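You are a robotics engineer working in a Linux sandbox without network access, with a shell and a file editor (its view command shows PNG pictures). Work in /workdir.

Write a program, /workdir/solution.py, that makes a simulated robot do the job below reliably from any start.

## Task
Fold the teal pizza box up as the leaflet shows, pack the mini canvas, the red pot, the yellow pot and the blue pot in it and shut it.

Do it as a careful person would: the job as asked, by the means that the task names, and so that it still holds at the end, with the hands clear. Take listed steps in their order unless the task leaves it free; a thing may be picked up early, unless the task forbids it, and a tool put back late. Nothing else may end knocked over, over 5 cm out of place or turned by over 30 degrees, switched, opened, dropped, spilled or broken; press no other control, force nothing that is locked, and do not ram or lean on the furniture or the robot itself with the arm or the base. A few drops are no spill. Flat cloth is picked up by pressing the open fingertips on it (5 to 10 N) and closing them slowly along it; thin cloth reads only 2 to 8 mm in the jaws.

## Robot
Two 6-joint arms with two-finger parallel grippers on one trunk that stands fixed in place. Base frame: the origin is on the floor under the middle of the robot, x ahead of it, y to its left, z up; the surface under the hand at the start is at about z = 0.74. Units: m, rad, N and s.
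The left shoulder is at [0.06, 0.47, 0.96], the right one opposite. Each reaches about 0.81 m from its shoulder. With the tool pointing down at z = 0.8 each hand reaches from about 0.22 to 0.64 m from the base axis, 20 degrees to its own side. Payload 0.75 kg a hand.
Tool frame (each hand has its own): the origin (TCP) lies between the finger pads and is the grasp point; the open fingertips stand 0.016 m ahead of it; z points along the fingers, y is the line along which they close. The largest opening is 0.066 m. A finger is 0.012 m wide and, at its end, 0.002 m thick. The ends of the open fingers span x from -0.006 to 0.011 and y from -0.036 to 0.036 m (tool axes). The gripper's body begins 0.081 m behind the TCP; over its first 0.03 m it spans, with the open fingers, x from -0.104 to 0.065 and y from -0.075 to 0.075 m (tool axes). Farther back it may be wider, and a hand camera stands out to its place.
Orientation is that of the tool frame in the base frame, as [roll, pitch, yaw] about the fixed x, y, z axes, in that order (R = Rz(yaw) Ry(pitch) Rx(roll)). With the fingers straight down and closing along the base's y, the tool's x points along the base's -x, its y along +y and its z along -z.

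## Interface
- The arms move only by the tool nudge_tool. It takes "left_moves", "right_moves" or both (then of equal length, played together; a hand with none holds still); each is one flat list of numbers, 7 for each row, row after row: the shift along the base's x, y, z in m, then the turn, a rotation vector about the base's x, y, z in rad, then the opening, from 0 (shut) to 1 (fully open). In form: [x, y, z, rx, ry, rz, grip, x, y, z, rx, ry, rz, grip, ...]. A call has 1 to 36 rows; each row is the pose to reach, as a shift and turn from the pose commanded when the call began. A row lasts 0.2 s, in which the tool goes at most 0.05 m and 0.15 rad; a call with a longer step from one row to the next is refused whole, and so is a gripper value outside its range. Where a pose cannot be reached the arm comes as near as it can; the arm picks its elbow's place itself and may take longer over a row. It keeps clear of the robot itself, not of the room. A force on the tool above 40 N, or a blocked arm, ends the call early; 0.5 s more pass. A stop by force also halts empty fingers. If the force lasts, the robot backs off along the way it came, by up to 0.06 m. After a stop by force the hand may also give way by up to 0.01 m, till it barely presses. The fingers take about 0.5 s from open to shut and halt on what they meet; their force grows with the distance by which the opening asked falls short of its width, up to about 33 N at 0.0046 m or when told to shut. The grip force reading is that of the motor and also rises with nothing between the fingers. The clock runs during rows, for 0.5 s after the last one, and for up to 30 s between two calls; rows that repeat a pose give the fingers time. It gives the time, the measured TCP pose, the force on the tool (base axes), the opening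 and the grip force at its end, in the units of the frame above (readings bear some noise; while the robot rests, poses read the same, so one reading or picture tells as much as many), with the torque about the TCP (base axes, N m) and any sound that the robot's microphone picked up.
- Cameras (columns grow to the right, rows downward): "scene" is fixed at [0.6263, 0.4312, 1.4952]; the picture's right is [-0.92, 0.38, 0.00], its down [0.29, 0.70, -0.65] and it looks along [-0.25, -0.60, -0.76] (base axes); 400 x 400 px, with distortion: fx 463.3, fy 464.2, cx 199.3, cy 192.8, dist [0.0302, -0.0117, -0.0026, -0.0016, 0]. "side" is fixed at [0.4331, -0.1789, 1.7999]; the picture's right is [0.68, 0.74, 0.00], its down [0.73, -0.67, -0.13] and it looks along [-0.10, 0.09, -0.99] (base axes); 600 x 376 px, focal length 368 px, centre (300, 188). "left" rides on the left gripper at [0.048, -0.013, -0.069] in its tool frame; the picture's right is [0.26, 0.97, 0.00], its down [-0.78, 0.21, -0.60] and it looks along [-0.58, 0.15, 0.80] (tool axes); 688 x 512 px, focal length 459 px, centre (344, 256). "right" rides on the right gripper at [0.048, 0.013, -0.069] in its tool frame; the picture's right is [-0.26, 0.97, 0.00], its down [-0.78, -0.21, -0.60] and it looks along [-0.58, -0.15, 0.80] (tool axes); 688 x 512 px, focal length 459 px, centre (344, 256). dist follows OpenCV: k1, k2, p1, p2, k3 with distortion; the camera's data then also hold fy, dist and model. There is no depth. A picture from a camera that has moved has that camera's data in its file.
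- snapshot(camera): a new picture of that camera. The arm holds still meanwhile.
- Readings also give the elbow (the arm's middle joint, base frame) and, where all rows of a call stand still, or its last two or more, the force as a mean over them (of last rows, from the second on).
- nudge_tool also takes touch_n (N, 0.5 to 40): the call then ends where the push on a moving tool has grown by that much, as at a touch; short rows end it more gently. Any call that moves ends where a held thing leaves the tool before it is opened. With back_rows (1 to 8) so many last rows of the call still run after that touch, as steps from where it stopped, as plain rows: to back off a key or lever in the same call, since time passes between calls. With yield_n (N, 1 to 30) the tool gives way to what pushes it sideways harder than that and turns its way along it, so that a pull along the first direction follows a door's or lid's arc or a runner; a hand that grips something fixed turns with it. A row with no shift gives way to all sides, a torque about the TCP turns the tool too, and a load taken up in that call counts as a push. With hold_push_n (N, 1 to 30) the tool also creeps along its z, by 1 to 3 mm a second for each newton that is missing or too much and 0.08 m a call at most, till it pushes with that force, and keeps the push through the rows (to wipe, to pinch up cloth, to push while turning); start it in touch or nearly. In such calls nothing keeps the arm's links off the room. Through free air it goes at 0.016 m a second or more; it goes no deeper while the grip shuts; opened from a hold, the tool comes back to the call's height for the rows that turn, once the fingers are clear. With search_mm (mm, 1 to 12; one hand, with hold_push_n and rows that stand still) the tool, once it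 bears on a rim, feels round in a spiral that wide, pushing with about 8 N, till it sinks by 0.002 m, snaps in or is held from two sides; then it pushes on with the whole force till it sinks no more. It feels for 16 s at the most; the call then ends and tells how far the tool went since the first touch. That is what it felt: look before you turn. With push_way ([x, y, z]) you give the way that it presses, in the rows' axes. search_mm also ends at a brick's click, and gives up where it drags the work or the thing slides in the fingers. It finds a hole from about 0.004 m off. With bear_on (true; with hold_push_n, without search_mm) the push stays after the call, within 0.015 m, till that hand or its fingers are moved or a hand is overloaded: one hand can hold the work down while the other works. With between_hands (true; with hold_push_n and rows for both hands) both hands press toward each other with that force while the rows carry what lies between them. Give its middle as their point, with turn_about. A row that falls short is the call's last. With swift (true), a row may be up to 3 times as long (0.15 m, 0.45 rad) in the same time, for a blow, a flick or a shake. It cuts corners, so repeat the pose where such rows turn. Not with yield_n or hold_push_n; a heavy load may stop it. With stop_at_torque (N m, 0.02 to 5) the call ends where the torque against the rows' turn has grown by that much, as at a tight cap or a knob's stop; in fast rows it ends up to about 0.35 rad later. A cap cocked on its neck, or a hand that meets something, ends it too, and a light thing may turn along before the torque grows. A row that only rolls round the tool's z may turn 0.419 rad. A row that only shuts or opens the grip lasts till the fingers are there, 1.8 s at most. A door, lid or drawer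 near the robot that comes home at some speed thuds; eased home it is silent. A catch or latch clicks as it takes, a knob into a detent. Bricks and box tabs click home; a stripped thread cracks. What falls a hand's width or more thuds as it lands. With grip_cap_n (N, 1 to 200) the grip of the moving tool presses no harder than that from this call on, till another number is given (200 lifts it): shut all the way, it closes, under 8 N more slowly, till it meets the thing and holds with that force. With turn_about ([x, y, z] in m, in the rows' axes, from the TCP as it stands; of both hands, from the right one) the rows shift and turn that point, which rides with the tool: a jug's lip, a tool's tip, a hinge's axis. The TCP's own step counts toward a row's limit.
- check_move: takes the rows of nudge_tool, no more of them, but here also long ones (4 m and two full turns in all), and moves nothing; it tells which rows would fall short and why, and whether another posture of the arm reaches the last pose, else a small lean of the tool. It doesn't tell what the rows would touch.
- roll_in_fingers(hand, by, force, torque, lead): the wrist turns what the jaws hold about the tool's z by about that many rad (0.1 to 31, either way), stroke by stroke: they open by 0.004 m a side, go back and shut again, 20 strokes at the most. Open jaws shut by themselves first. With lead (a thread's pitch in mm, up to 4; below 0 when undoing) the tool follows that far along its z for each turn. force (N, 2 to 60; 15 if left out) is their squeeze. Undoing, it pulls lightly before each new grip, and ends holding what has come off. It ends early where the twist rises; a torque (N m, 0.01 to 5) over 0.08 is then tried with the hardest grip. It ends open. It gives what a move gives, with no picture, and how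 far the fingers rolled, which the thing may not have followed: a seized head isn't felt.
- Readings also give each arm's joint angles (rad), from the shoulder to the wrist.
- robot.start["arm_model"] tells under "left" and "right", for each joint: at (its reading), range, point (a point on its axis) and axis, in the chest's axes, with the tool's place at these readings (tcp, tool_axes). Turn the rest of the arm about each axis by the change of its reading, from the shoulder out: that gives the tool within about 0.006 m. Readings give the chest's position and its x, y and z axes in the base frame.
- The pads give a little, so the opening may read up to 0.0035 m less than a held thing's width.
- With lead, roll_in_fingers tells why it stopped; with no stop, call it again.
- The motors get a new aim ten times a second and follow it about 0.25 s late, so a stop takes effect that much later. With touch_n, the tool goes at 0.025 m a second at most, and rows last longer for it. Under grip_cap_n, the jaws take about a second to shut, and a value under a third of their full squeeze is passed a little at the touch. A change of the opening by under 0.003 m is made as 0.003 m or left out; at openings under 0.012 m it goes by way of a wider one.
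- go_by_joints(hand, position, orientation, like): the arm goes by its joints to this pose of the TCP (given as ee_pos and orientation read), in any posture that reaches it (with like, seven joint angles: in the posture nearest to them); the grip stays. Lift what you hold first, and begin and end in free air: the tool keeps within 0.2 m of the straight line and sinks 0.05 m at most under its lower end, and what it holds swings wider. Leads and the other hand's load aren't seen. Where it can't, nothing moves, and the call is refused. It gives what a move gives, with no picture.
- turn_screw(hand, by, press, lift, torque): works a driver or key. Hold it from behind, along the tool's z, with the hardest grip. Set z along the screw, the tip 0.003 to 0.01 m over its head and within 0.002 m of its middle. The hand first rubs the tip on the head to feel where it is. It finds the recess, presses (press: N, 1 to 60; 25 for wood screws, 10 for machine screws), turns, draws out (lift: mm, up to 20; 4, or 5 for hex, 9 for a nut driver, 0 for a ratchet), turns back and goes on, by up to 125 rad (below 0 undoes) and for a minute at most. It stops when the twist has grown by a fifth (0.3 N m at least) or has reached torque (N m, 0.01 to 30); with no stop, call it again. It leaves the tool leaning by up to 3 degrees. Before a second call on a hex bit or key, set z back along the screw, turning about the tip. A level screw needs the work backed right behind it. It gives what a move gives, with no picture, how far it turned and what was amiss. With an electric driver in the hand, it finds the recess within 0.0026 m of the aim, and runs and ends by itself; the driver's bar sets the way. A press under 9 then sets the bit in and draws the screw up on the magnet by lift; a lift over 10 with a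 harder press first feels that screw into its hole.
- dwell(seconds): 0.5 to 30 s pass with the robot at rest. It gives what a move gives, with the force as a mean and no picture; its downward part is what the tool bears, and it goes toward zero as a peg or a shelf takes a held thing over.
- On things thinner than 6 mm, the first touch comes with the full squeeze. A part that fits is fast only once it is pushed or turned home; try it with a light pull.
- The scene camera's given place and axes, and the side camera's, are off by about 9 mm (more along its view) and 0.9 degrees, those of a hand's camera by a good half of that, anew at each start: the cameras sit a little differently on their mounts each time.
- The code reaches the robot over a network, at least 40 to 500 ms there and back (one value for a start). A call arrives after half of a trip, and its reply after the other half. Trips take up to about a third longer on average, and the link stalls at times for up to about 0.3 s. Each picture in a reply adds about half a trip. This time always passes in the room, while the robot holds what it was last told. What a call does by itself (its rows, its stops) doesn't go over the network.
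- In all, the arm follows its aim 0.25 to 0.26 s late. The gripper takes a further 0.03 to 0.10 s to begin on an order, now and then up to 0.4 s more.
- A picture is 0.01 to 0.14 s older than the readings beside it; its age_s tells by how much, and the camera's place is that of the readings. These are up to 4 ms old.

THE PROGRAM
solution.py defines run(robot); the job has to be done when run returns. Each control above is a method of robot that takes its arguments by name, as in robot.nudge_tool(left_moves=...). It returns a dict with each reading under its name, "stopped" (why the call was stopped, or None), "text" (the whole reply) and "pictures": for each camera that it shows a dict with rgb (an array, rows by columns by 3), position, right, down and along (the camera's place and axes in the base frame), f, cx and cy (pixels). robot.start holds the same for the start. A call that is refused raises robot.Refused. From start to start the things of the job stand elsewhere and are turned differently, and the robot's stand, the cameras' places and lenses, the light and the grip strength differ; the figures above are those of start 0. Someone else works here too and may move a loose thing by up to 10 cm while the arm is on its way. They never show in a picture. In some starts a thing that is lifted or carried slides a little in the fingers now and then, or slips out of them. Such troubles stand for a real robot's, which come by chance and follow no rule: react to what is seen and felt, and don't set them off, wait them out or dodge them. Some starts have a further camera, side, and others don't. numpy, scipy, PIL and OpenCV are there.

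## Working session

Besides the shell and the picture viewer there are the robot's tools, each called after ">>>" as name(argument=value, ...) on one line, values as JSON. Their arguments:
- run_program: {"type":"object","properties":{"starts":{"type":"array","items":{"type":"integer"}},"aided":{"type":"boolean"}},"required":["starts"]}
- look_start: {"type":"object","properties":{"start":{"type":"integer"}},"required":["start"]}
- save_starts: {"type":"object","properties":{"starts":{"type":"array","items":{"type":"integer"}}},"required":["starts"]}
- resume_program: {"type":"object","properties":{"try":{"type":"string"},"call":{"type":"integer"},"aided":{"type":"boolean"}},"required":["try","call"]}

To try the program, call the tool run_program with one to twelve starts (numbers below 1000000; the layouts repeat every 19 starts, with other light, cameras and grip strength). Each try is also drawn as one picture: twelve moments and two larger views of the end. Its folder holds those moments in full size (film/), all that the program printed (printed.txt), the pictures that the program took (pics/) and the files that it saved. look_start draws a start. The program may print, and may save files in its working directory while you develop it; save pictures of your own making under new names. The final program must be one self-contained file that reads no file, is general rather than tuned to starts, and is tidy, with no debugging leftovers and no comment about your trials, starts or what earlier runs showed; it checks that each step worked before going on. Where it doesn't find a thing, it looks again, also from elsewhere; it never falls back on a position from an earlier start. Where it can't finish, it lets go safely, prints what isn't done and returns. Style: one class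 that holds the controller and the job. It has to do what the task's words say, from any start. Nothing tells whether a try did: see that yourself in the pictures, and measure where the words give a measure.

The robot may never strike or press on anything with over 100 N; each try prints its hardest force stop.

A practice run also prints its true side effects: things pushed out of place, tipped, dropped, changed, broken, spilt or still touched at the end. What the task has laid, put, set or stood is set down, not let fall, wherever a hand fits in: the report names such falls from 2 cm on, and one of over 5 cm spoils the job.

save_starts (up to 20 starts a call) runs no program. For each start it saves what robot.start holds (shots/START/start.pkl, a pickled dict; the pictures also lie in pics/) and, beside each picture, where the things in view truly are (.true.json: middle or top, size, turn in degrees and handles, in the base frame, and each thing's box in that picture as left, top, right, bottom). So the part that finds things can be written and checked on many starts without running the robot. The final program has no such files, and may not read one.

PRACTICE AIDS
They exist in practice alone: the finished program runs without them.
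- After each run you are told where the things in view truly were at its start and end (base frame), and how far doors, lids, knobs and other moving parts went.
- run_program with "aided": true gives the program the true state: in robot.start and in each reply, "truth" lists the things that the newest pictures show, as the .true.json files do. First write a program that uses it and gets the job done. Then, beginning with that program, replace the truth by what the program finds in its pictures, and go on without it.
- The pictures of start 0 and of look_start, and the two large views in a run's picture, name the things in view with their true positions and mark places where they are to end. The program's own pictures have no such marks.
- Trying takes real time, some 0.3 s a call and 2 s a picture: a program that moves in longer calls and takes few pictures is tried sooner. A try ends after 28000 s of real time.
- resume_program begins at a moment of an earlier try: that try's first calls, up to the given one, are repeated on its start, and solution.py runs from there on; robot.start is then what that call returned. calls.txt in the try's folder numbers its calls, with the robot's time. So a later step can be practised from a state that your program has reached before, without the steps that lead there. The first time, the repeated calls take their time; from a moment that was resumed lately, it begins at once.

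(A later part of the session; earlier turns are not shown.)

```bash
cd /workdir; ls -la runs/002_start1 runs/002_start1/*/; cut -c1-400 runs/002_start1/printed.txt | head -60; grep -a "^\[" runs/002_start1/printed.txt | cut -c 1-30,250-600; tail -1 runs/002_start1/printed.txt | cut -c1-1500; cat runs/002_start1/calls.txt | cut -c1-200
```

```text
runs/002_start1:
total 8124
drwxr-xr-x 4 agent agent    4096 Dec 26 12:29 .
drwxr-xr-x 3 agent agent    4096 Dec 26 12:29 ..
-rw-r--r-- 1 agent agent     282 Jan  1  1970 calls.txt
drwxr-xr-x 2 agent agent    4096 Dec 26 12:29 film
-rw-r--r-- 1 agent agent  815807 Jan  1  1970 film.png
-rw-r--r-- 1 agent agent 7456362 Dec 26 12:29 log.pkl
drwxr-xr-x 2 agent agent    4096 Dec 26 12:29 pics
-rw-r--r-- 1 agent agent   12769 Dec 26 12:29 printed.txt
-rw-r--r-- 1 agent agent    1688 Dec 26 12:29 solution.py

runs/002_start1/film/:
total 2312
drwxr-xr-x 2 agent agent   4096 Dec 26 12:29 .
drwxr-xr-x 4 agent agent   4096 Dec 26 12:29 ..
-rw-r--r-- 1 agent agent 202981 Jan  1  1970 00_0s.png
-rw-r--r-- 1 agent agent 202981 Jan  1  1970 01_0s.png
-rw-r--r-- 1 agent agent 191726 Jan  1  1970 02_7s.png
-rw-r--r-- 1 agent agent 191726 Jan  1  1970 03_7s.png
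-rw-r--r-- 1 agent agent 191726 Jan  1  1970 04_7s.png
-rw-r--r-- 1 agent agent 191726 Jan  1  1970 05_7s.png
-rw-r--r-- 1 agent agent 189614 Jan  1  1970 06_13s.png
-rw-r--r-- 1 agent agent 189614 Jan  1  1970 07_13s.png
-rw-r--r-- 1 agent agent 189614 Jan  1  1970 08_13s.png
-rw-r--r-- 1 agent agent 189614 Jan  1  1970 09_13s.png
-rw-r--r-- 1 agent agent 201528 Jan  1  1970 10_13s.png
-rw-r--r-- 1 agent agent 201528 Jan  1  1970 11_13s.png

runs/002_start1/pics/:
total 4428
drwxr-xr-x 2 agent agent   4096 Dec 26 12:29 .
drwxr-xr-x 4 agent agent   4096 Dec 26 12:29 ..
-rw-r--r-- 1 agent agent    197 Jan  1  1970 000_left.json
-rw-r--r-- 1 agent agent 511170 Jan  1  1970 000_left.png
-rw-r--r-- 1 agent agent    200 Jan  1  1970 000_right.json
-rw-r--r-- 1 agent agent 448651 Jan  1  1970 000_right.png
-rw-r--r-- 1 agent agent    279 Jan  1  1970 000_scene.json
-rw-r--r-- 1 agent agent 236081 Jan  1  1970 000_scene.png
-rw-r--r-- 1 agent agent    197 Jan  1  1970 000_side.json
-rw-r--r-- 1 agent agent 327483 Jan  1  1970 000_side.png
-rw-r--r-- 1 agent agent    199 Jan  1  1970 002_right.json
-rw-r--r-- 1 agent agent 456373 Jan  1  1970 002_right.png
-rw-r--r-- 1 agent agent    199 Jan  1  1970 004_right.json
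-rw-r--r-- 1 agent agent 449045 Jan  1  1970 004_right.png
-rw-r--r-- 1 agent agent    198 Jan  1  1970 006_right.json
-rw-r--r-- 1 agent agent 440329 Jan  1  1970 006_right.png
-rw-r--r-- 1 agent agent    200 Jan  1  1970 009_right.json
-rw-r--r-- 1 agent agent 431756 Jan  1  1970 009_right.png
-rw-r--r-- 1 agent agent    197 Jan  1  1970 011_right.json
-rw-r--r-- 1 agent agent 406801 Jan  1  1970 011_right.png
-rw-r--r-- 1 agent agent    200 Jan  1  1970 013_right.json
-rw-r--r-- 1 agent agent 395060 Jan  1  1970 013_right.png
-rw-r--r-- 1 agent agent    200 Jan  1  1970 016_right.json
-rw-r--r-- 1 agent agent 359410 Jan  1  1970 016_right.png
/workdir/runs/002_start1 ['Refused', 'start']
clock: 2.0
left_ee_pos: [0.4211, 0.3741, 1.0079]
left_orientation: [3.135, -0.017, 3.138]
left_wrist_force: [-1.6, 1.5, -0.8]
left_torque: [-0.1, -0.07, -0.05]
left_opening: 0.0659
left_finger_force: 0.0
left_joint angles: [0.26, 0.072, 0.0, 1.656, -0.002, 1.431, 0.257]
left_elbow: [0.1381, 0.4489, 1.2549]
right_ee_pos: [0.4465, -0.1004, 1.0501]
right_orientation: [3.138, 0.091, 3.138]
right_wrist_force: [-8.5, -8.6, -3.9]
right_torque: [0.0, 0.1, -0.08]
right_opening: 0.0659
right_finger_force: 0.1
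right_joint angles: [0.785, 0.693, 0.0, 0.55, -0.065, 1.833, 0.77]
right_elbow: [0.2279, -0.3018, 1.153]
right joints allow a turn about the tool's z of: [2.269, -3.665]
chest position: [0.0, 0.0, 0.9599]
chest axes: [[1.0, 0.0, 0.0], [0.0, 1.0, 0.0], [0.0, 0.0, 1.0]]
['stopped', 'text', 'clock', 'left_ee_pos', 'left_orientation', 'left_wrist_force', 'left_torque', 'left_opening', 'left_finger_force', 'left_joint angles', 'left_elbow', 'right_ee_pos', 'right_orientation', 'right_wrist_force', 'right_torque', 'right_opening', 'right_finger_force', 'right_joint angles', 'right_elbow', "right joints allow a turn about the tool's z of", 'chest position', 'chest axe
taken
clock: 3.1
left_ee_pos: [0.4211, 0.3741, 1.0079]
left_orientation: [3.135, -0.017, 3.138]
left_wrist_force: [-2.5, 0.7, -0.9]
left_torque: [-0.06, -0.06, -0.04]
left_opening: 0.0659
left_finger_force: 0.0
left_joint angles: [0.26, 0.072, 0.0, 1.656, -0.002, 1.431, 0.257]
left_elbow: [0.1381, 0.4489, 1.2549]
right_ee_pos: [0.477, -0.1003, 1.0489]
right_orientation: [3.135, 0.156, -3.14]
right_wrist_force: [-6.0, -6.0, -1.0]
right_torque: [0.1, -0.01, -0.09]
right_opening: 0.0659
right_finger_force: 0.1
right_joint angles: [0.763, 0.85, 0.0, 0.264, -0.108, 1.911, 0.717]
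right_elbow: [0.251, -0.2871, 1.1131]
right hand out of reach, approached as far as the arm can: row 2 (row 2: the arm is stretched; short by 0.017 m and 0.035 rad)
right joints allow a turn about the tool's z of: [2.269, -3.665]
chest position: [0.0, 0.0, 0.9599]
chest axes: [[1.0, 0.0, 0.0], [0.0, 1.0, 0.0], [0.0, 0.0, 1.0]]
['stopped', 'text', 'clock', 'left_ee_pos', 'left_orientation', 'left_wrist_force', 'left_torque', 'left_opening', 'left_finger_force', 'left_joint angles', 'left_elbow', 'right_ee_pos', 'right_orientation', 'right_wrist_force', 'right_torque', 'right_opening', 'right_finger_force', 'right_joint angles', 'right_elbow', 'right hand out of reach, approached as far as the arm can', "right joints allo
taken
clock: 4.6
left_ee_pos: [0.4211, 0.374, 1.008]
left_orientation: [3.135, -0.017, 3.138]
left_wrist_force: [-1.6, 0.4, 0.3]
left_torque: [-0.05, -0.07, -0.03]
left_opening: 0.0659
left_finger_force: 0.0
left_joint angles: [0.26, 0.072, 0.0, 1.656, -0.002, 1.431, 0.257]
left_elbow: [0.1381, 0.4489, 1.2549]
right_ee_pos: [0.4793, -0.1, 0.9893]
right_orientation: [-3.138, 0.347, -3.131]
right_wrist_force: [13.7, 14.0, 2.2]
right_torque: [-0.06, 0.11, 0.09]
right_opening: 0.0659
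['stopped', 'text', 'clock', 'ht_opening', 'right_finger_force', 'right_joint angles', 'right_elbow', "right joints allow a turn about the tool's z of", 'chest position', 'chest axes', 'truth', 'pictures'] [] err [-3.5e-03 -4.0e-04  1.0e-04] [ 0.00359246  0.00899356 -0.00325005]
['stopped', 'text', 'clock', 'ht_opening', 'right_finger_force', 'right_joint angles', 'right_elbow', 'right hand out of reach, approached as far as the arm can', "right joints allow a turn about the tool's z of", 'chest position', 'chest axes', 'truth', 'pictures'] [] err [-0.043  -0.0003 -0.0011] [0.0063848 0.0940048 0.0029211]
['stopped', 'text', 'clock', 'ht_opening', 'right_finger_force', 'right_joint angles', 'right_elbow', "right joints allow a turn about the tool's z of", 'chest position', 'chest axes', 'truth', 'pictures'] [] err [-0.0407  0.     -0.0107] [-0.0038581   0.10298125  0.00918858]
['stopped', 'text', 'clock', 'ht_opening', 'right_finger_force', 'right_joint angles', 'right_elbow', 'right hand out of reach, approached as far as the arm can', "right joints allow a turn about the tool's z of", 'chest position', 'chest axes', 'truth', 'pictures'] [] err [-0.0144 -0.0153 -0.0014] [-0.00173144 -0.10399708 -0.0031983 ]
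['stopped', 'text', 'clock', 'ht_opening', 'right_finger_force', 'right_joint angles', 'right_elbow', "right joints allow a turn about the tool's z of", 'chest position', 'chest axes', 'truth', 'pictures'] [] err [-0.0167 -0.0161 -0.0101] [-0.0089139  -0.09394557 -0.01043169]
['stopped', 'text', 'clock', 'ht_opening', 'right_finger_force', 'right_joint angles', 'right_elbow', "right joints allow a turn about the tool's z of", 'chest position', 'chest axes', 'truth', 'pictures'] [] err [-0.0184 -0.0151 -0.0012] [ 0.00995312 -0.09203275 -0.00925058]
['stopped', 'text', 'clock', 'right_mean force', 'right_torque', 'right_opening', 'right_finger_force', 'right_joint angles', 'right_elbow', "right joints allow a turn about the tool's z of", 'chest position', 'chest axes', 'truth', 'pictures'] [] err [-0.0186 -0.015  -0.0012] [ 0.01211966 -0.09200851 -0.00475688]
{'stopped': None, 'text': "right hand would fall short: row 2, 3 (row 2: the arm would meet the robot's body; short by 0.056 m and 0.0 rad; no clear posture reaches the last pose from here)", 'right hand would fall short': "row 2, 3 (row 2: the arm would meet the robot's body; short by 0.056 m and 0.0 rad; no clear posture reaches the last pose from here)", 'truth': [{'name': 'teal pizza box', 'centre': [0.4, -0.052, 0.741], 'size': [0.173, 0.183, 0.003], 'yaw': -169.0, 'tilt': 0, 'foot_top_z': [0.74, 0.743]}, {'name': 'mini canvas', 'centre': [0.441, 0.362, 0.749], 'size': [0.052, 0.076, 0.018], 'yaw': 84.0, 'tilt': 0, 'foot_top_z': [0.74, 0.758]}, {'name': 'teal pizza box inside', 'top': [0.4, -0.054, 0.743], 'size': [0.146, 0.146], 'yaw': -169.0}, {'name': 'red pot', 'centre': [0.559, 0.237, 0.75], 'size': [0.041, 0.041, 0.02], 'yaw': 165.0, 'tilt': 0, 'foot_top_z': [0.74, 0.76]}, {'name': 'yellow pot', 'centre': [0.314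, 0.322, 0.75], 'size': [0.041, 0.041, 0.02], 'yaw': -98.0, 'tilt': 0, 'foot_top_z': [0.74, 0.76]}, {'name': 'blue pot', 'centre': [0.449, 0.219, 0.75], 'size': [0.041, 0.041, 0.02], 'yaw': -108.0, 'tilt': 0, 'foot_top_z': [0.74, 0.76]}, {'name': 'teal pizza box lid', 'centre': [0.445, -0.277, 0.741], 'moves': 'turns', 'axis': [-0.98, -0.2, 0.0], 'pivot': [0.428, -0.192, 0.741], 'now': 0.0, 'shut_open': [90.0, 0.0]}, {'name': 'teal pizza box lid flap', 'centre': [0.467, -0.382, 0.741], 'handles': [[0.469, -0.396, 0.741]], 'moves': 'turns', 'axis': [-0.98, -0
1 2.0 s nudge_tool
2 2.1 s snapshot
3 3.1 s nudge_tool
4 3.2 s snapshot
5 4.6 s nudge_tool
6 4.7 s snapshot
7 6.7 s nudge_tool
8 6.8 s snapshot
9 8.3 s nudge_tool
10 8.4 s snapshot
11 11.0 s nudge_tool
12 11.1 s snapshot
13 12.6 s nudge_tool
14 12.6 s snapshot
15 12.8 s check_move
```

View /workdir/runs/002_start1/film.png

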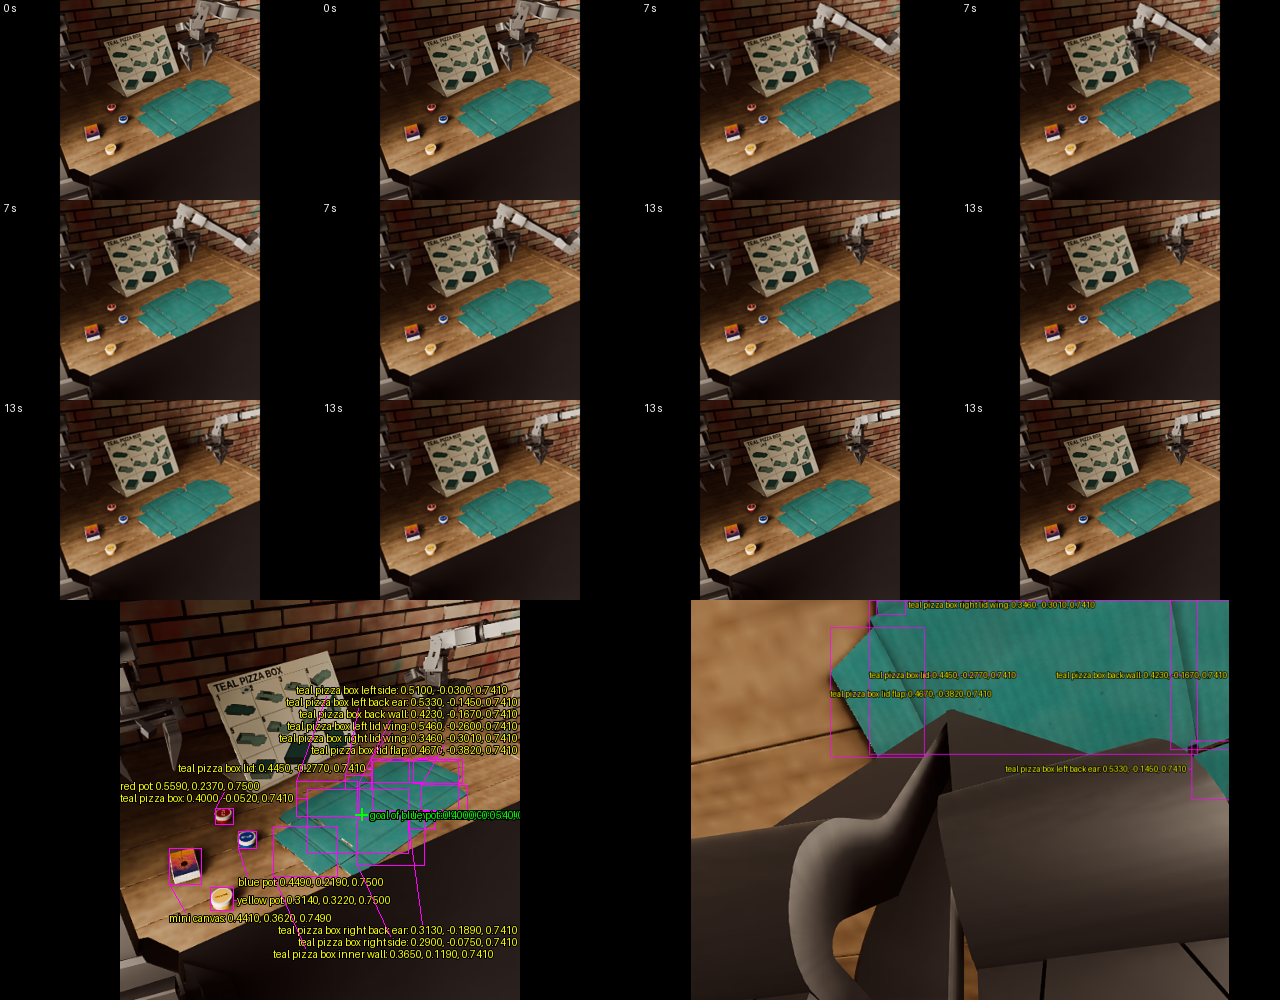

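```bash
cd /workdir; python3 -c "
import cv2,numpy as np
p='runs/002_start1/pics/'
I=[cv2.imread(p+f'{i:03d}_right.png')[::-1,::-1] for i in (2,4,6,9,11,16)]
cv2.imwrite('v/a.png',np.vstack([np.hstack(I[:3]),np.hstack(I[3:])]))
a=cv2.imread('shots/1/pics/000_side.png')[50:260,330:590]
b=cv2.imread('shots/13/pics/000_scene.png')[0:200,30:240]
cv2.imwrite('v/b.png',np.hstack([cv2.resize(a,None,fx=4,fy=4,interpolation=cv2.INTER_CUBIC)[:800],cv2.resize(b,None,fx=4,fy=4,interpolation=cv2.INTER_CUBIC)]))
"
```

```text
(no output)
```

View /workdir/v/a.png

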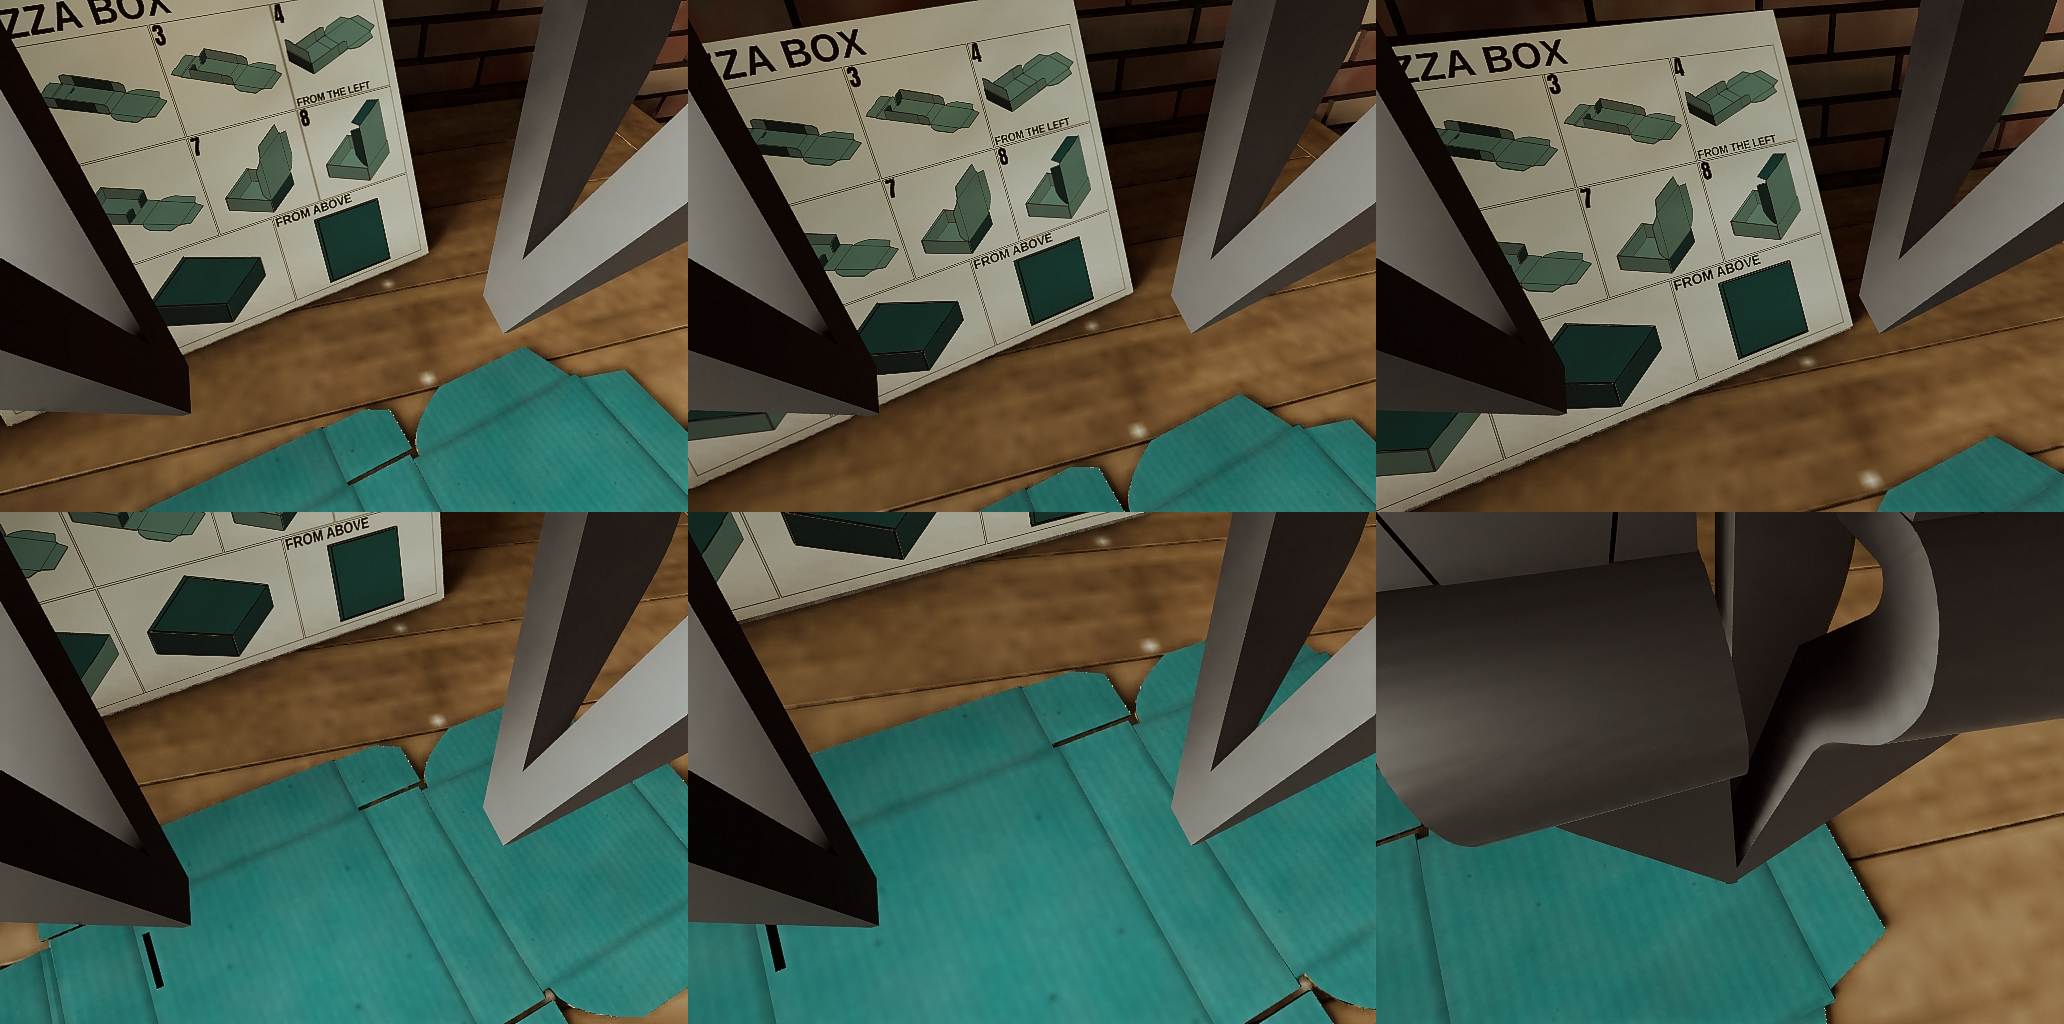

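View /workdir/v/b.png

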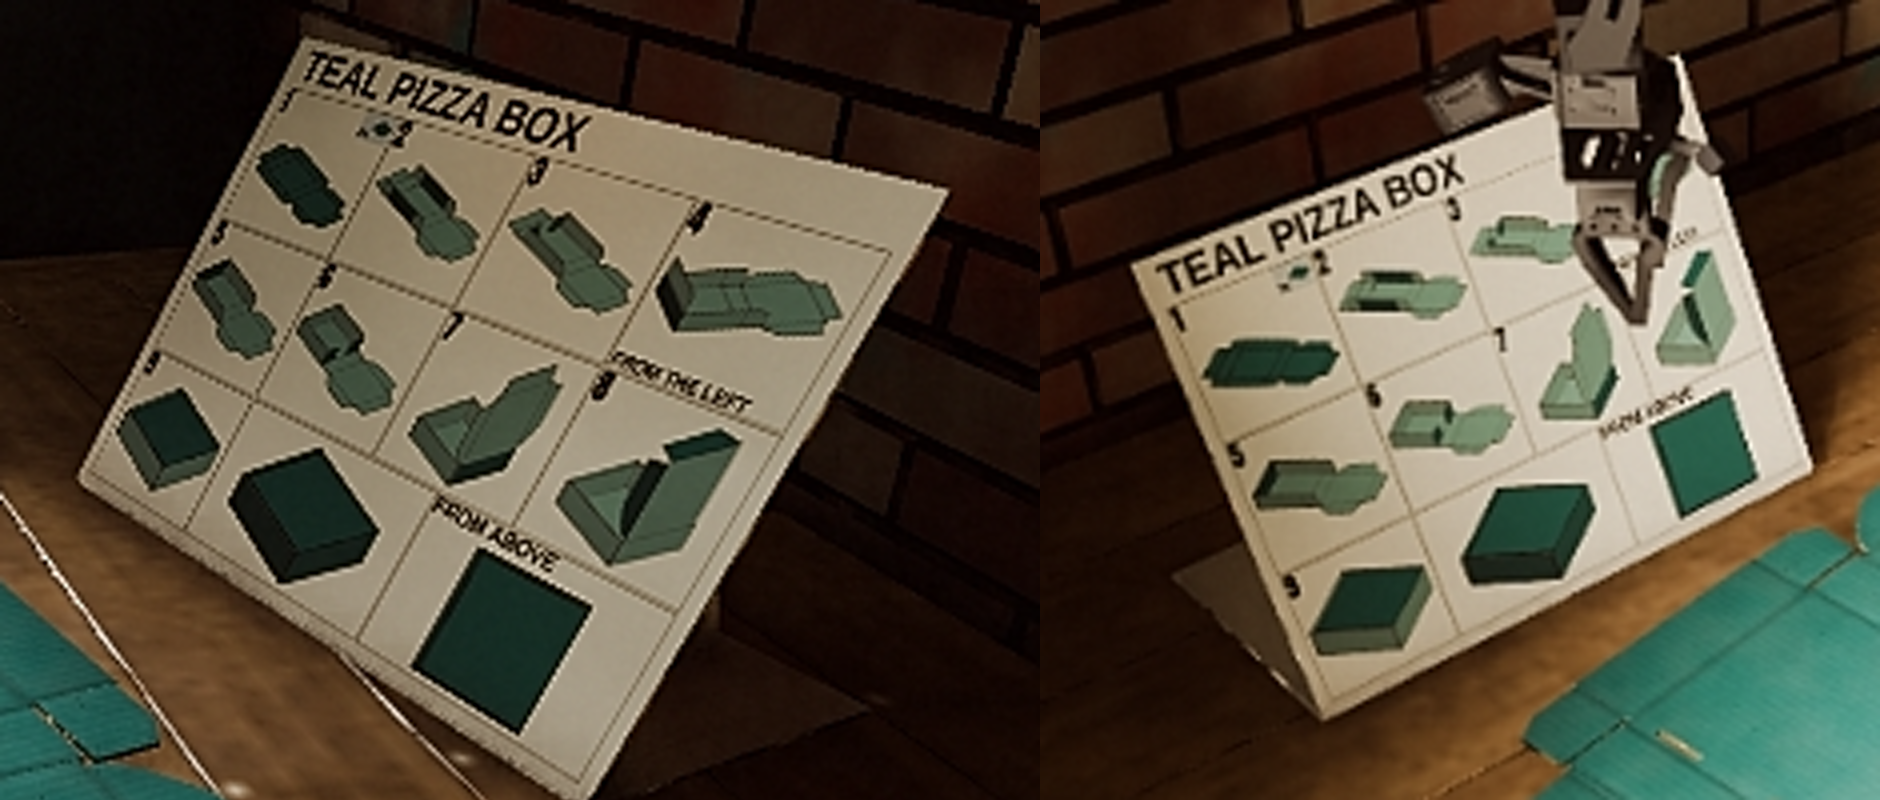

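```bash
cd /workdir
cat > ut.py <<'EOF'
import pickle,json,glob,cv2,numpy as np
from scipy.spatial.transform import Rotation as Rot
np.set_printoptions(precision=4,suppress=True,linewidth=170)
def start(s): return pickle.load(open(f'/workdir/shots/{s}/start.pkl','rb'))
def truth(s):
    T={}
    for f in glob.glob(f'/workdir/shots/{s}/pics/*.true.json'):
        for t in json.load(open(f))['things']: T[t['name']]=t
    return T
def boxpose(T):
    "x,y,yaw fitted to the part centres"
    if isinstance(T,list): T={t['name']:t for t in T}
    L={'left side':(-86.5,0),'right side':(86.5,0),'inner wall':(0,-149.4),'right front ear':(112.6,-88.3),'left front ear':(-112.6,-88.3),'left back ear':(-112.6,88.3),'right back ear':(112.6,88.3),'wall top':(0,-142.5),'front wall':(0,-91.5),'back wall':(0,91.5),'lid':(0,142.8),'lid flap':(0,315.9)}
    A=[(0,0)];B=[T['teal pizza box']['centre'][:2]]
    for k,v in L.items():
        if 'teal pizza box '+k in T: A.append(v);B.append(T['teal pizza box '+k]['pivot'][:2])
    A=np.array(A)/1000;B=np.array(B); a=A-A.mean(0);b=B-B.mean(0)
    th=np.arctan2((a[:,0]*b[:,1]-a[:,1]*b[:,0]).sum(),(a*b).sum())
    R=np.array([[np.cos(th),-np.sin(th)],[np.sin(th),np.cos(th)]])
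    return np.r_[B.mean(0)-R@A.mean(0),th]
def proj(p,X):
    d=X-p['position']; z=d@p['along']; x=d@p['right']/z; y=d@p['down']/z
    if 'dist' in p:
        k1,k2,p1,p2,k3=p['dist']; r=x*x+y*y; g=1+k1*r+k2*r*r+k3*r**3
        x,y=x*g+2*p1*x*y+p2*(r+2*x*x),y*g+p1*(r+2*y*y)+2*p2*x*y
    return np.stack([p['f']*x+p['cx'],p.get('fy',p['f'])*y+p['cy']],-1)
def rect(p,bp,sc=2,ext=(-170,170,-230,390),z=0.743):
    xs=np.arange(ext[0],ext[1],1/sc)/1000; ys=np.arange(ext[3],ext[2],-1/sc)/1000
    x,y=np.meshgrid(xs,ys); c,s=np.cos(bp[2]),np.sin(bp[2])
    X=np.stack([bp[0]+c*x-s*y,bp[1]+s*x+c*y,x*0+z],-1)
    u=proj(p,X).astype(np.float32)
    return cv2.remap(p['rgb'],u[...,0],u[...,1],cv2.INTER_CUBIC)
def save(n,im): cv2.imwrite('/workdir/v/'+n+'.png',np.ascontiguousarray(im[...,::-1]) if im.ndim==3 else im)
def tile(ims,n):
    h=max(i.shape[0] for i in ims);w=max(i.shape[1] for i in ims)
    ims=[np.pad(i,((0,h-i.shape[0]),(0,w-i.shape[1]),(0,0))) for i in ims]
    while len(ims)%n: ims.append(ims[0]*0)
    return np.vstack([np.hstack(ims[i:i+n]) for i in range(0,len(ims),n)])
EOF
python3 -c "
from ut import *
ims=[]
for s,c in[(5,'scene'),(17,'right'),(11,'right')]:
    ims.append(rect(start(s)['pictures'][c],boxpose(truth(s))))
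save('a',np.hstack(ims))
"
```

```text
(no output)
```

View /workdir/v/a.png

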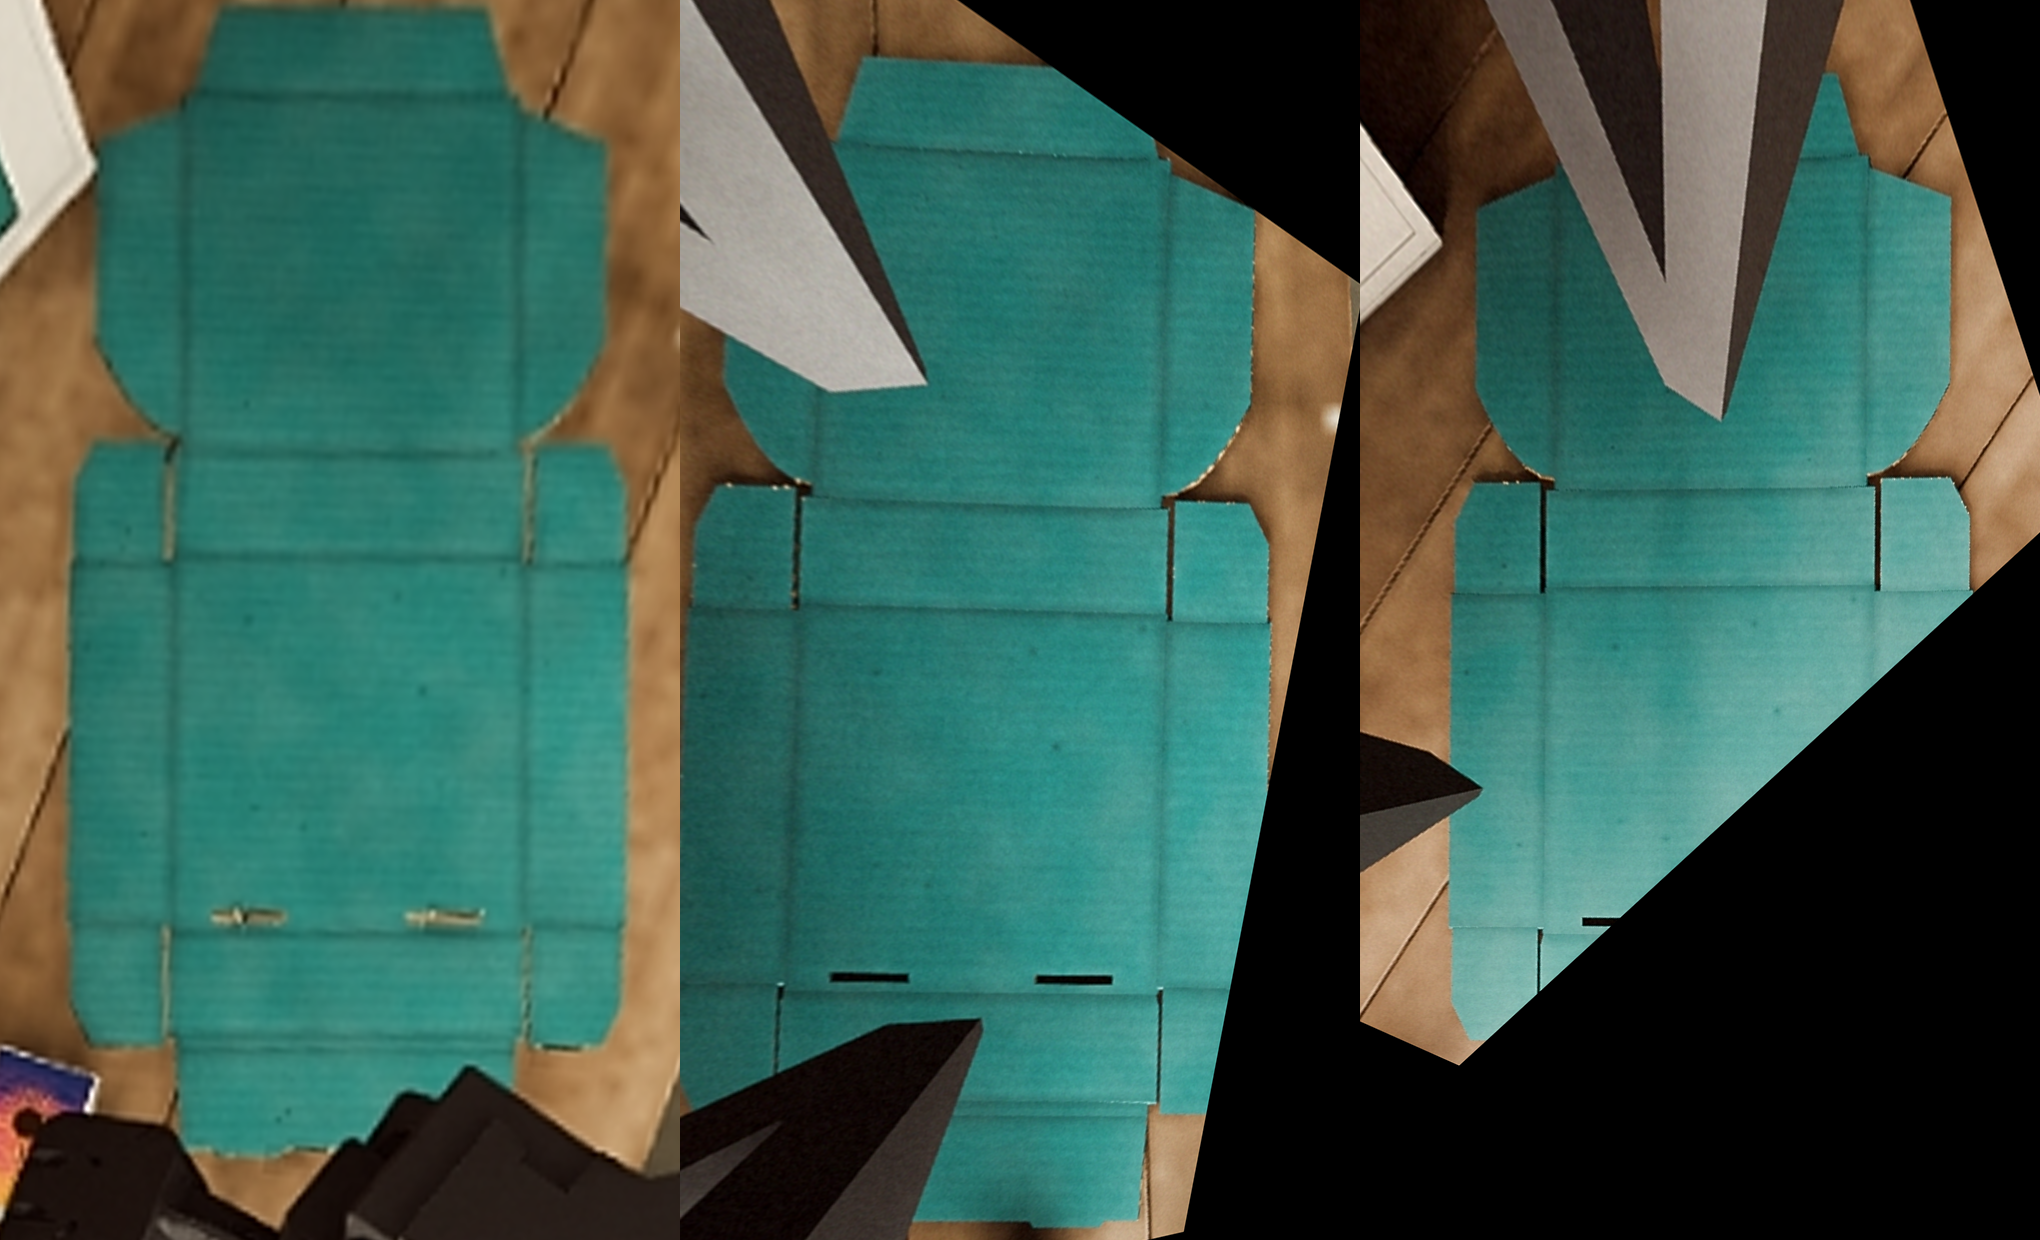

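```bash
cd /workdir; cat > dev0.py <<'EOF'
import numpy as np, pickle
from scipy.spatial.transform import Rotation as Rot
SG={'left':-1,'right':1}
L1,A1,L2,L3=0.30594,0.1974,0.3,0.2
def Rz(a): c,s=np.cos(a),np.sin(a); return np.array([[c,-s,0],[s,c,0],[0,0,1.]])
def Ry(a): c,s=np.cos(a),np.sin(a); return np.array([[c,0,s],[0,1,0],[-s,0,c]])
def Rx(a): c,s=np.cos(a),np.sin(a); return np.array([[1,0,0],[0,c,-s],[0,s,c]])
def rv(R): return Rot.from_matrix(R).as_rotvec()
def Rv(v): return Rot.from_rotvec(v).as_matrix()
def sh(h): return np.array([0.06,-0.47*SG[h],0.96])
def fk(h,q):
    s=SG[h]; B=Rz(s*q[0]); F=B@Ry(q[1]+q[2]); R=F@Rz(s*q[3])@Ry(q[4])@Rz(s*q[5])
    return sh(h)+L1*(B@Ry(q[1]+A1))[:,2]+L2*F[:,2]+L3*R[:,2],R
LO=np.array([-3.054,-1.815,0.035,-3.054,-1.83,-3.054]);HI=np.array([3.054,1.2217,3.106,3.054,2.199,3.054])
def ik(h,p,R):
    s=SG[h]; w=p-L3*R[:,2]-sh(h); a=np.arctan2(w[1],w[0]); r=np.hypot(w[0],w[1]); d=np.hypot(r,w[2])
    c=(d*d-L1*L1-L2*L2)/(2*L1*L2)
    if c>1: return None
    e=np.arccos(c); u=np.arctan2(r,w[2])-np.arctan2(L2*np.sin(e),L1+L2*np.cos(e))
    M=(Rz(a)@Ry(u+e)).T@R
    q=np.array([s*a,u-A1,e+A1,s*np.arctan2(M[1,2],M[0,2]),np.arccos(M[2,2]),s*np.arctan2(M[2,1],-M[2,0])])
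    return q
def ok(h,p,R,m=0.1):
    q=ik(h,p,R); return q is not None and (q>LO+m).all() and (q<HI-m).all() and q[2]>0.45 and q[4]>0.25
def q6(r,h): return np.delete(np.array(r[h+'_joint angles']),2)
def pose(r,h): return np.array(r[h+'_ee_pos']),Rot.from_euler('xyz',r[h+'_orientation']).as_matrix()
DOWN=np.diag([-1.,1,-1])
def ori(yaw,tilt=0,tdir=0):
    "camera looks toward heading yaw; fingers point tilt from the vertical toward heading tdir"
    return Rv(tilt*np.array([np.sin(tdir),-np.cos(tdir),0]))@Rz(yaw)@DOWN
class Dev:
    def __init__(s,robot):
        s.robot=robot; s.r=robot.start; s.log=[]
        s.cmd={h:list(pose(s.r,h))+[min(1,s.r[h+'_opening']/0.0659)] for h in SG}
    def go(s,h,p=None,R=None,g=None,v=0.03,w=0.12,hold=0,**kw):
        p0,R0,g0=s.cmd[h]; p=p0 if p is None else np.array(p,float); R=R0 if R is None else R; g=g0 if g is None else g
        d=p-p0; r=rv(R@R0.T); n=int(max(np.linalg.norm(d)/v,np.linalg.norm(r)/w))+1
        assert n+hold<=36
        rows=[]
        for i in list(range(1,n+1))+[n]*hold: rows+=list(d*i/n)+list(r*i/n)+[g]
        s.r=s.robot.nudge_tool(**{h+'_moves':[float(x) for x in rows]},**kw)
        s.cmd[h]=[p,R,g]; s.log.append(('go',h,p,R,g,s.r))
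        if s.r['stopped'] or 'out of reach' in s.r['text']: print('!!',s.r['stopped'],[l for l in s.r['text'].split('\n') if 'reach' in l])
        return s.r
    def snap(s,c):
        r=s.robot.snapshot(camera=c); s.log.append(('snap',c,r)); return r
    def dump(s): pickle.dump((s.robot.start,s.log),open('log.pkl','wb'))
EOF
cat > solution.py <<'EOF'
import sys; sys.path.insert(0,'/workdir')
from dev0 import *
def run(robot):
    d=Dev(robot); rng=np.random.default_rng(1)
    B=[t for t in robot.start['truth'] if t['name']=='teal pizza box'][0]['centre']
    def park(h): d.go(h,[0.33,-SG[h]*0.36,1.02],ori(SG[h]*0.3))
    park('left');park('right')
    for h in SG:
        n=0
        d.go(h,[0.36,-SG[h]*0.1,0.95],ori(SG[h]*0.7))
        while n<28:
            p=np.array([rng.uniform(0.29,0.5),rng.uniform(-0.2,0.15),rng.uniform(0.80,0.93)])
            R=ori(SG[h]*rng.uniform(-1.2,2.6),rng.uniform(0,0.7),SG[h]*rng.uniform(-0.5,2.3))
            p0,R0,_=d.cmd[h]; r=rv(R@R0.T)
            Q=[(p0+(p-p0)*t,Rv(r*t)@R0) for t in np.linspace(0,1,12)]
            if not all(ok(h,*x) for x in Q): continue
            if np.abs(np.diff([ik(h,*x) for x in Q],axis=0)).max()>0.5: continue
            if (p-0.12*R[:,2])[0]<0.27: continue
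            c=p+R@[0.048,0,-0.069]; a=R@[-0.58,-0.15*SG[h],0.8]
            if a[2]>-0.6: continue
            x=c+a*(0.74-c[2])/a[2]
            if abs(x[0]-B[0])>0.1 or abs(x[1]-B[1]+0.05)>0.17: continue
            d.go(h,p,R); d.snap(h); n+=1
            if n%4==0:
                for k in range(6): d.go(h,d.cmd[h][0]+rng.normal(size=3)*0.004,v=0.01)
        d.go(h,d.cmd[h][0]+[0,0,0.08])
        for g in (0.75,0.5,0.3,0.15,0.05,0,1): d.go(h,g=g); d.snap(h)
        park(h)
    d.snap('scene'); d.snap('side')
    d.dump()
EOF
python3 -c "
from ut import *; from dev0 import *
for r in pickle.load(open('runs/002_start1/log.pkl','rb'))[::2]+[start(s) for s in range(3)]:
  for h in ['right']:
    p,R=fk(h,q6(r,h)); P,RR=pose(r,h); print(p-P,rv(R@RR.T),ik(h,P,RR)-q6(r,h))
h='left';p,R=fk(h,q6(r,h)); P,RR=pose(r,h); print(p-P,rv(R@RR.T),ik(h,P,RR)-q6(r,h))
"
```

```text
[ 0.0007 -0.0005 -0.0002] [-0.0017  0.0006 -0.0006] [ 0.0012 -0.0039  0.0064  0.0008 -0.0041  0.0012]
[-0.0004  0.0006 -0.0013] [-0.0019  0.0028  0.0017] [-0.0009 -0.0056  0.0065 -0.0006 -0.0042  0.001 ]
[-0.0001  0.0006 -0.0004] [-0.0006  0.0005  0.0027] [-0.0007 -0.0018  0.0019 -0.0005 -0.0003  0.0023]
[-0.0002  0.0006 -0.0004] [0.0014 0.0001 0.0034] [-0.0009 -0.0029  0.0046 -0.0008 -0.001   0.0022]
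[ 0.0002  0.0002 -0.0002] [-0.0004 -0.0002  0.0001] [-0.0002 -0.0019  0.0028  0.0004 -0.001  -0.0003]
[ 0.0004  0.0002 -0.0004] [-0.0004  0.0005 -0.0005] [-0.0002 -0.0023  0.0019  0.0001 -0.0002 -0.0008]
[ 0.0005  0.0005 -0.0004] [0.0009 0.001  0.001 ] [-0.0002 -0.0029  0.003  -0.001  -0.0008  0.0011]
[ 0.0004 -0.0001 -0.0001] [-0.0001  0.0014  0.001 ] [ 0.0007 -0.0022  0.0031 -0.0005 -0.0023  0.0018]
[-0.0001  0.0006 -0.0006] [0.     0.0016 0.0006] [-0.0002 -0.0027  0.0023 -0.0014 -0.0004  0.0001]
[ 0.0002 -0.0002 -0.0004] [-0.0008  0.0022 -0.0007] [ 0.0011 -0.0015  0.0009 -0.0012 -0.0013  0.0005]
[ 0.0002 -0.0006 -0.0004] [ 0.0004  0.0002 -0.0023] [-0.001  -0.0024  0.002   0.0002 -0.0001  0.0013]
```

>>> run_program(starts=[17], aided=true)

```text
start 17: the program ran to its end; ended at 254 s after 234 calls; force stops 0; side effects: none; picture: runs/003_start17/film.png
truly, at the start (base frame, m): teal pizza box middle [0.408, -0.032, 0.741], turned 177.0 degrees; mini canvas middle [0.551, 0.341, 0.749], turned -136.0 degrees; teal pizza box inside top [0.408, -0.034, 0.743], turned 177.0 degrees; red pot middle [0.433, 0.311, 0.75], turned -96.0 degrees; yellow pot middle [0.379, 0.222, 0.75], turned -60.0 degrees; blue pot middle [0.285, 0.218, 0.75], turned -122.0 degrees; teal pizza box right side middle [0.296, -0.026, 0.741], turned to 0.0 degrees (shut 90.0, open 0.0); teal pizza box right back ear middle [0.289, -0.142, 0.741], turned to 0.0 degrees (shut 90.0, open 0.0); teal pizza box right front ear middle [0.303, 0.091, 0.741], turned to -0.0 degrees (shut 90.0, open 0.0); teal pizza box back wall middle [0.401, -0.15, 0.741], turned to -0.0 degrees (shut 90.0, open 0.0); teal pizza box front wall middle [0.415, 0.085, 0.741], turned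 to -0.0 degrees (shut 90.0, open 0.0); teal pizza box wall top middle [0.416, 0.113, 0.741], turned to -0.0 degrees (shut 90.0, open 0.0); teal pizza box inner wall middle [0.418, 0.142, 0.741], turned to 0.0 degrees (shut 90.0, open 0.0); teal pizza box right lid wing middle [0.292, -0.259, 0.741], turned to 0.0 degrees (shut 90.0, open 0.0); teal pizza box left side middle [0.52, -0.039, 0.741], turned to 0.0 degrees (shut 90.0, open 0.0); teal pizza box lid middle [0.394, -0.261, 0.741], turned to 0.0 degrees (shut 90.0, open 0.0)
truly, at the end (base frame, m): teal pizza box middle [0.408, -0.032, 0.741], turned 177.0 degrees; mini canvas middle [0.551, 0.341, 0.749], turned -136.0 degrees; teal pizza box inside top [0.408, -0.034, 0.743], turned 177.0 degrees; red pot middle [0.433, 0.311, 0.75], turned -96.0 degrees; yellow pot middle [0.379, 0.222, 0.75], turned -60.0 degrees; blue pot middle [0.285, 0.218, 0.75], turned -122.0 degrees; teal pizza box lid flap middle [0.388, -0.369, 0.741], turned to 0.0 degrees (shut 90.0, open 0.0); teal pizza box right lid wing middle [0.292, -0.259, 0.741], turned to 0.0 degrees (shut 90.0, open 0.0); teal pizza box lid middle [0.394, -0.261, 0.741], turned to 0.0 degrees (shut 90.0, open 0.0); teal pizza box left lid wing middle [0.496, -0.271, 0.741], turned to 0.0 degrees (shut 90.0, open 0.0); teal pizza box right back ear middle [0.289, -0.142, 0.741], turned to 0.0 degrees (shut 90.0, open 0.0); teal pizza box back wall middle [0.401, -0.15, 0.741], turned to -0.0 degrees (shut 90.0, open 0.0); teal pizza box inner wall middle [0.418, 0.142, 0.741], turned to 0.0 degrees (shut 90.0, open 0.0); teal pizza box wall top middle [0.416, 0.113, 0.741], turned to -0.0 degrees (shut 90.0, open 0.0); teal pizza box right front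 ear middle [0.303, 0.091, 0.741], turned to -0.0 degrees (shut 90.0, open 0.0); teal pizza box left back ear middle [0.513, -0.156, 0.741], turned to 0.0 degrees (shut 90.0, open 0.0)
truly, parts that move: teal pizza box right side turns from 90 (shut) to 0 (open) degrees: 0 at the start, 0 to 0 on the way, 0 at the end; teal pizza box right back ear turns from 90 (shut) to 0 (open) degrees: 0 at the start, 0 to 0 on the way, 0 at the end; teal pizza box right front ear turns from 90 (shut) to 0 (open) degrees: -0 at the start, -0 to -0 on the way, -0 at the end; teal pizza box back wall turns from 90 (shut) to 0 (open) degrees: -0 at the start, -0 to -0 on the way, -0 at the end; teal pizza box front wall turns from 90 (shut) to 0 (open) degrees: -0 at the start, -0 to -0 on the way, -0 at the end; teal pizza box wall top turns from 90 (shut) to 0 (open) degrees: -0 at the start, -0 to -0 on the way, -0 at the end; teal pizza box inner wall turns from 90 (shut) to 0 (open) degrees: 0 at the start, 0 to 0 on the way, 0 at the end; teal pizza box right lid wing turns from 90 (shut) to 0 (open) degrees: 0 at the start, 0 to 0 on the way, 0 at the end
```

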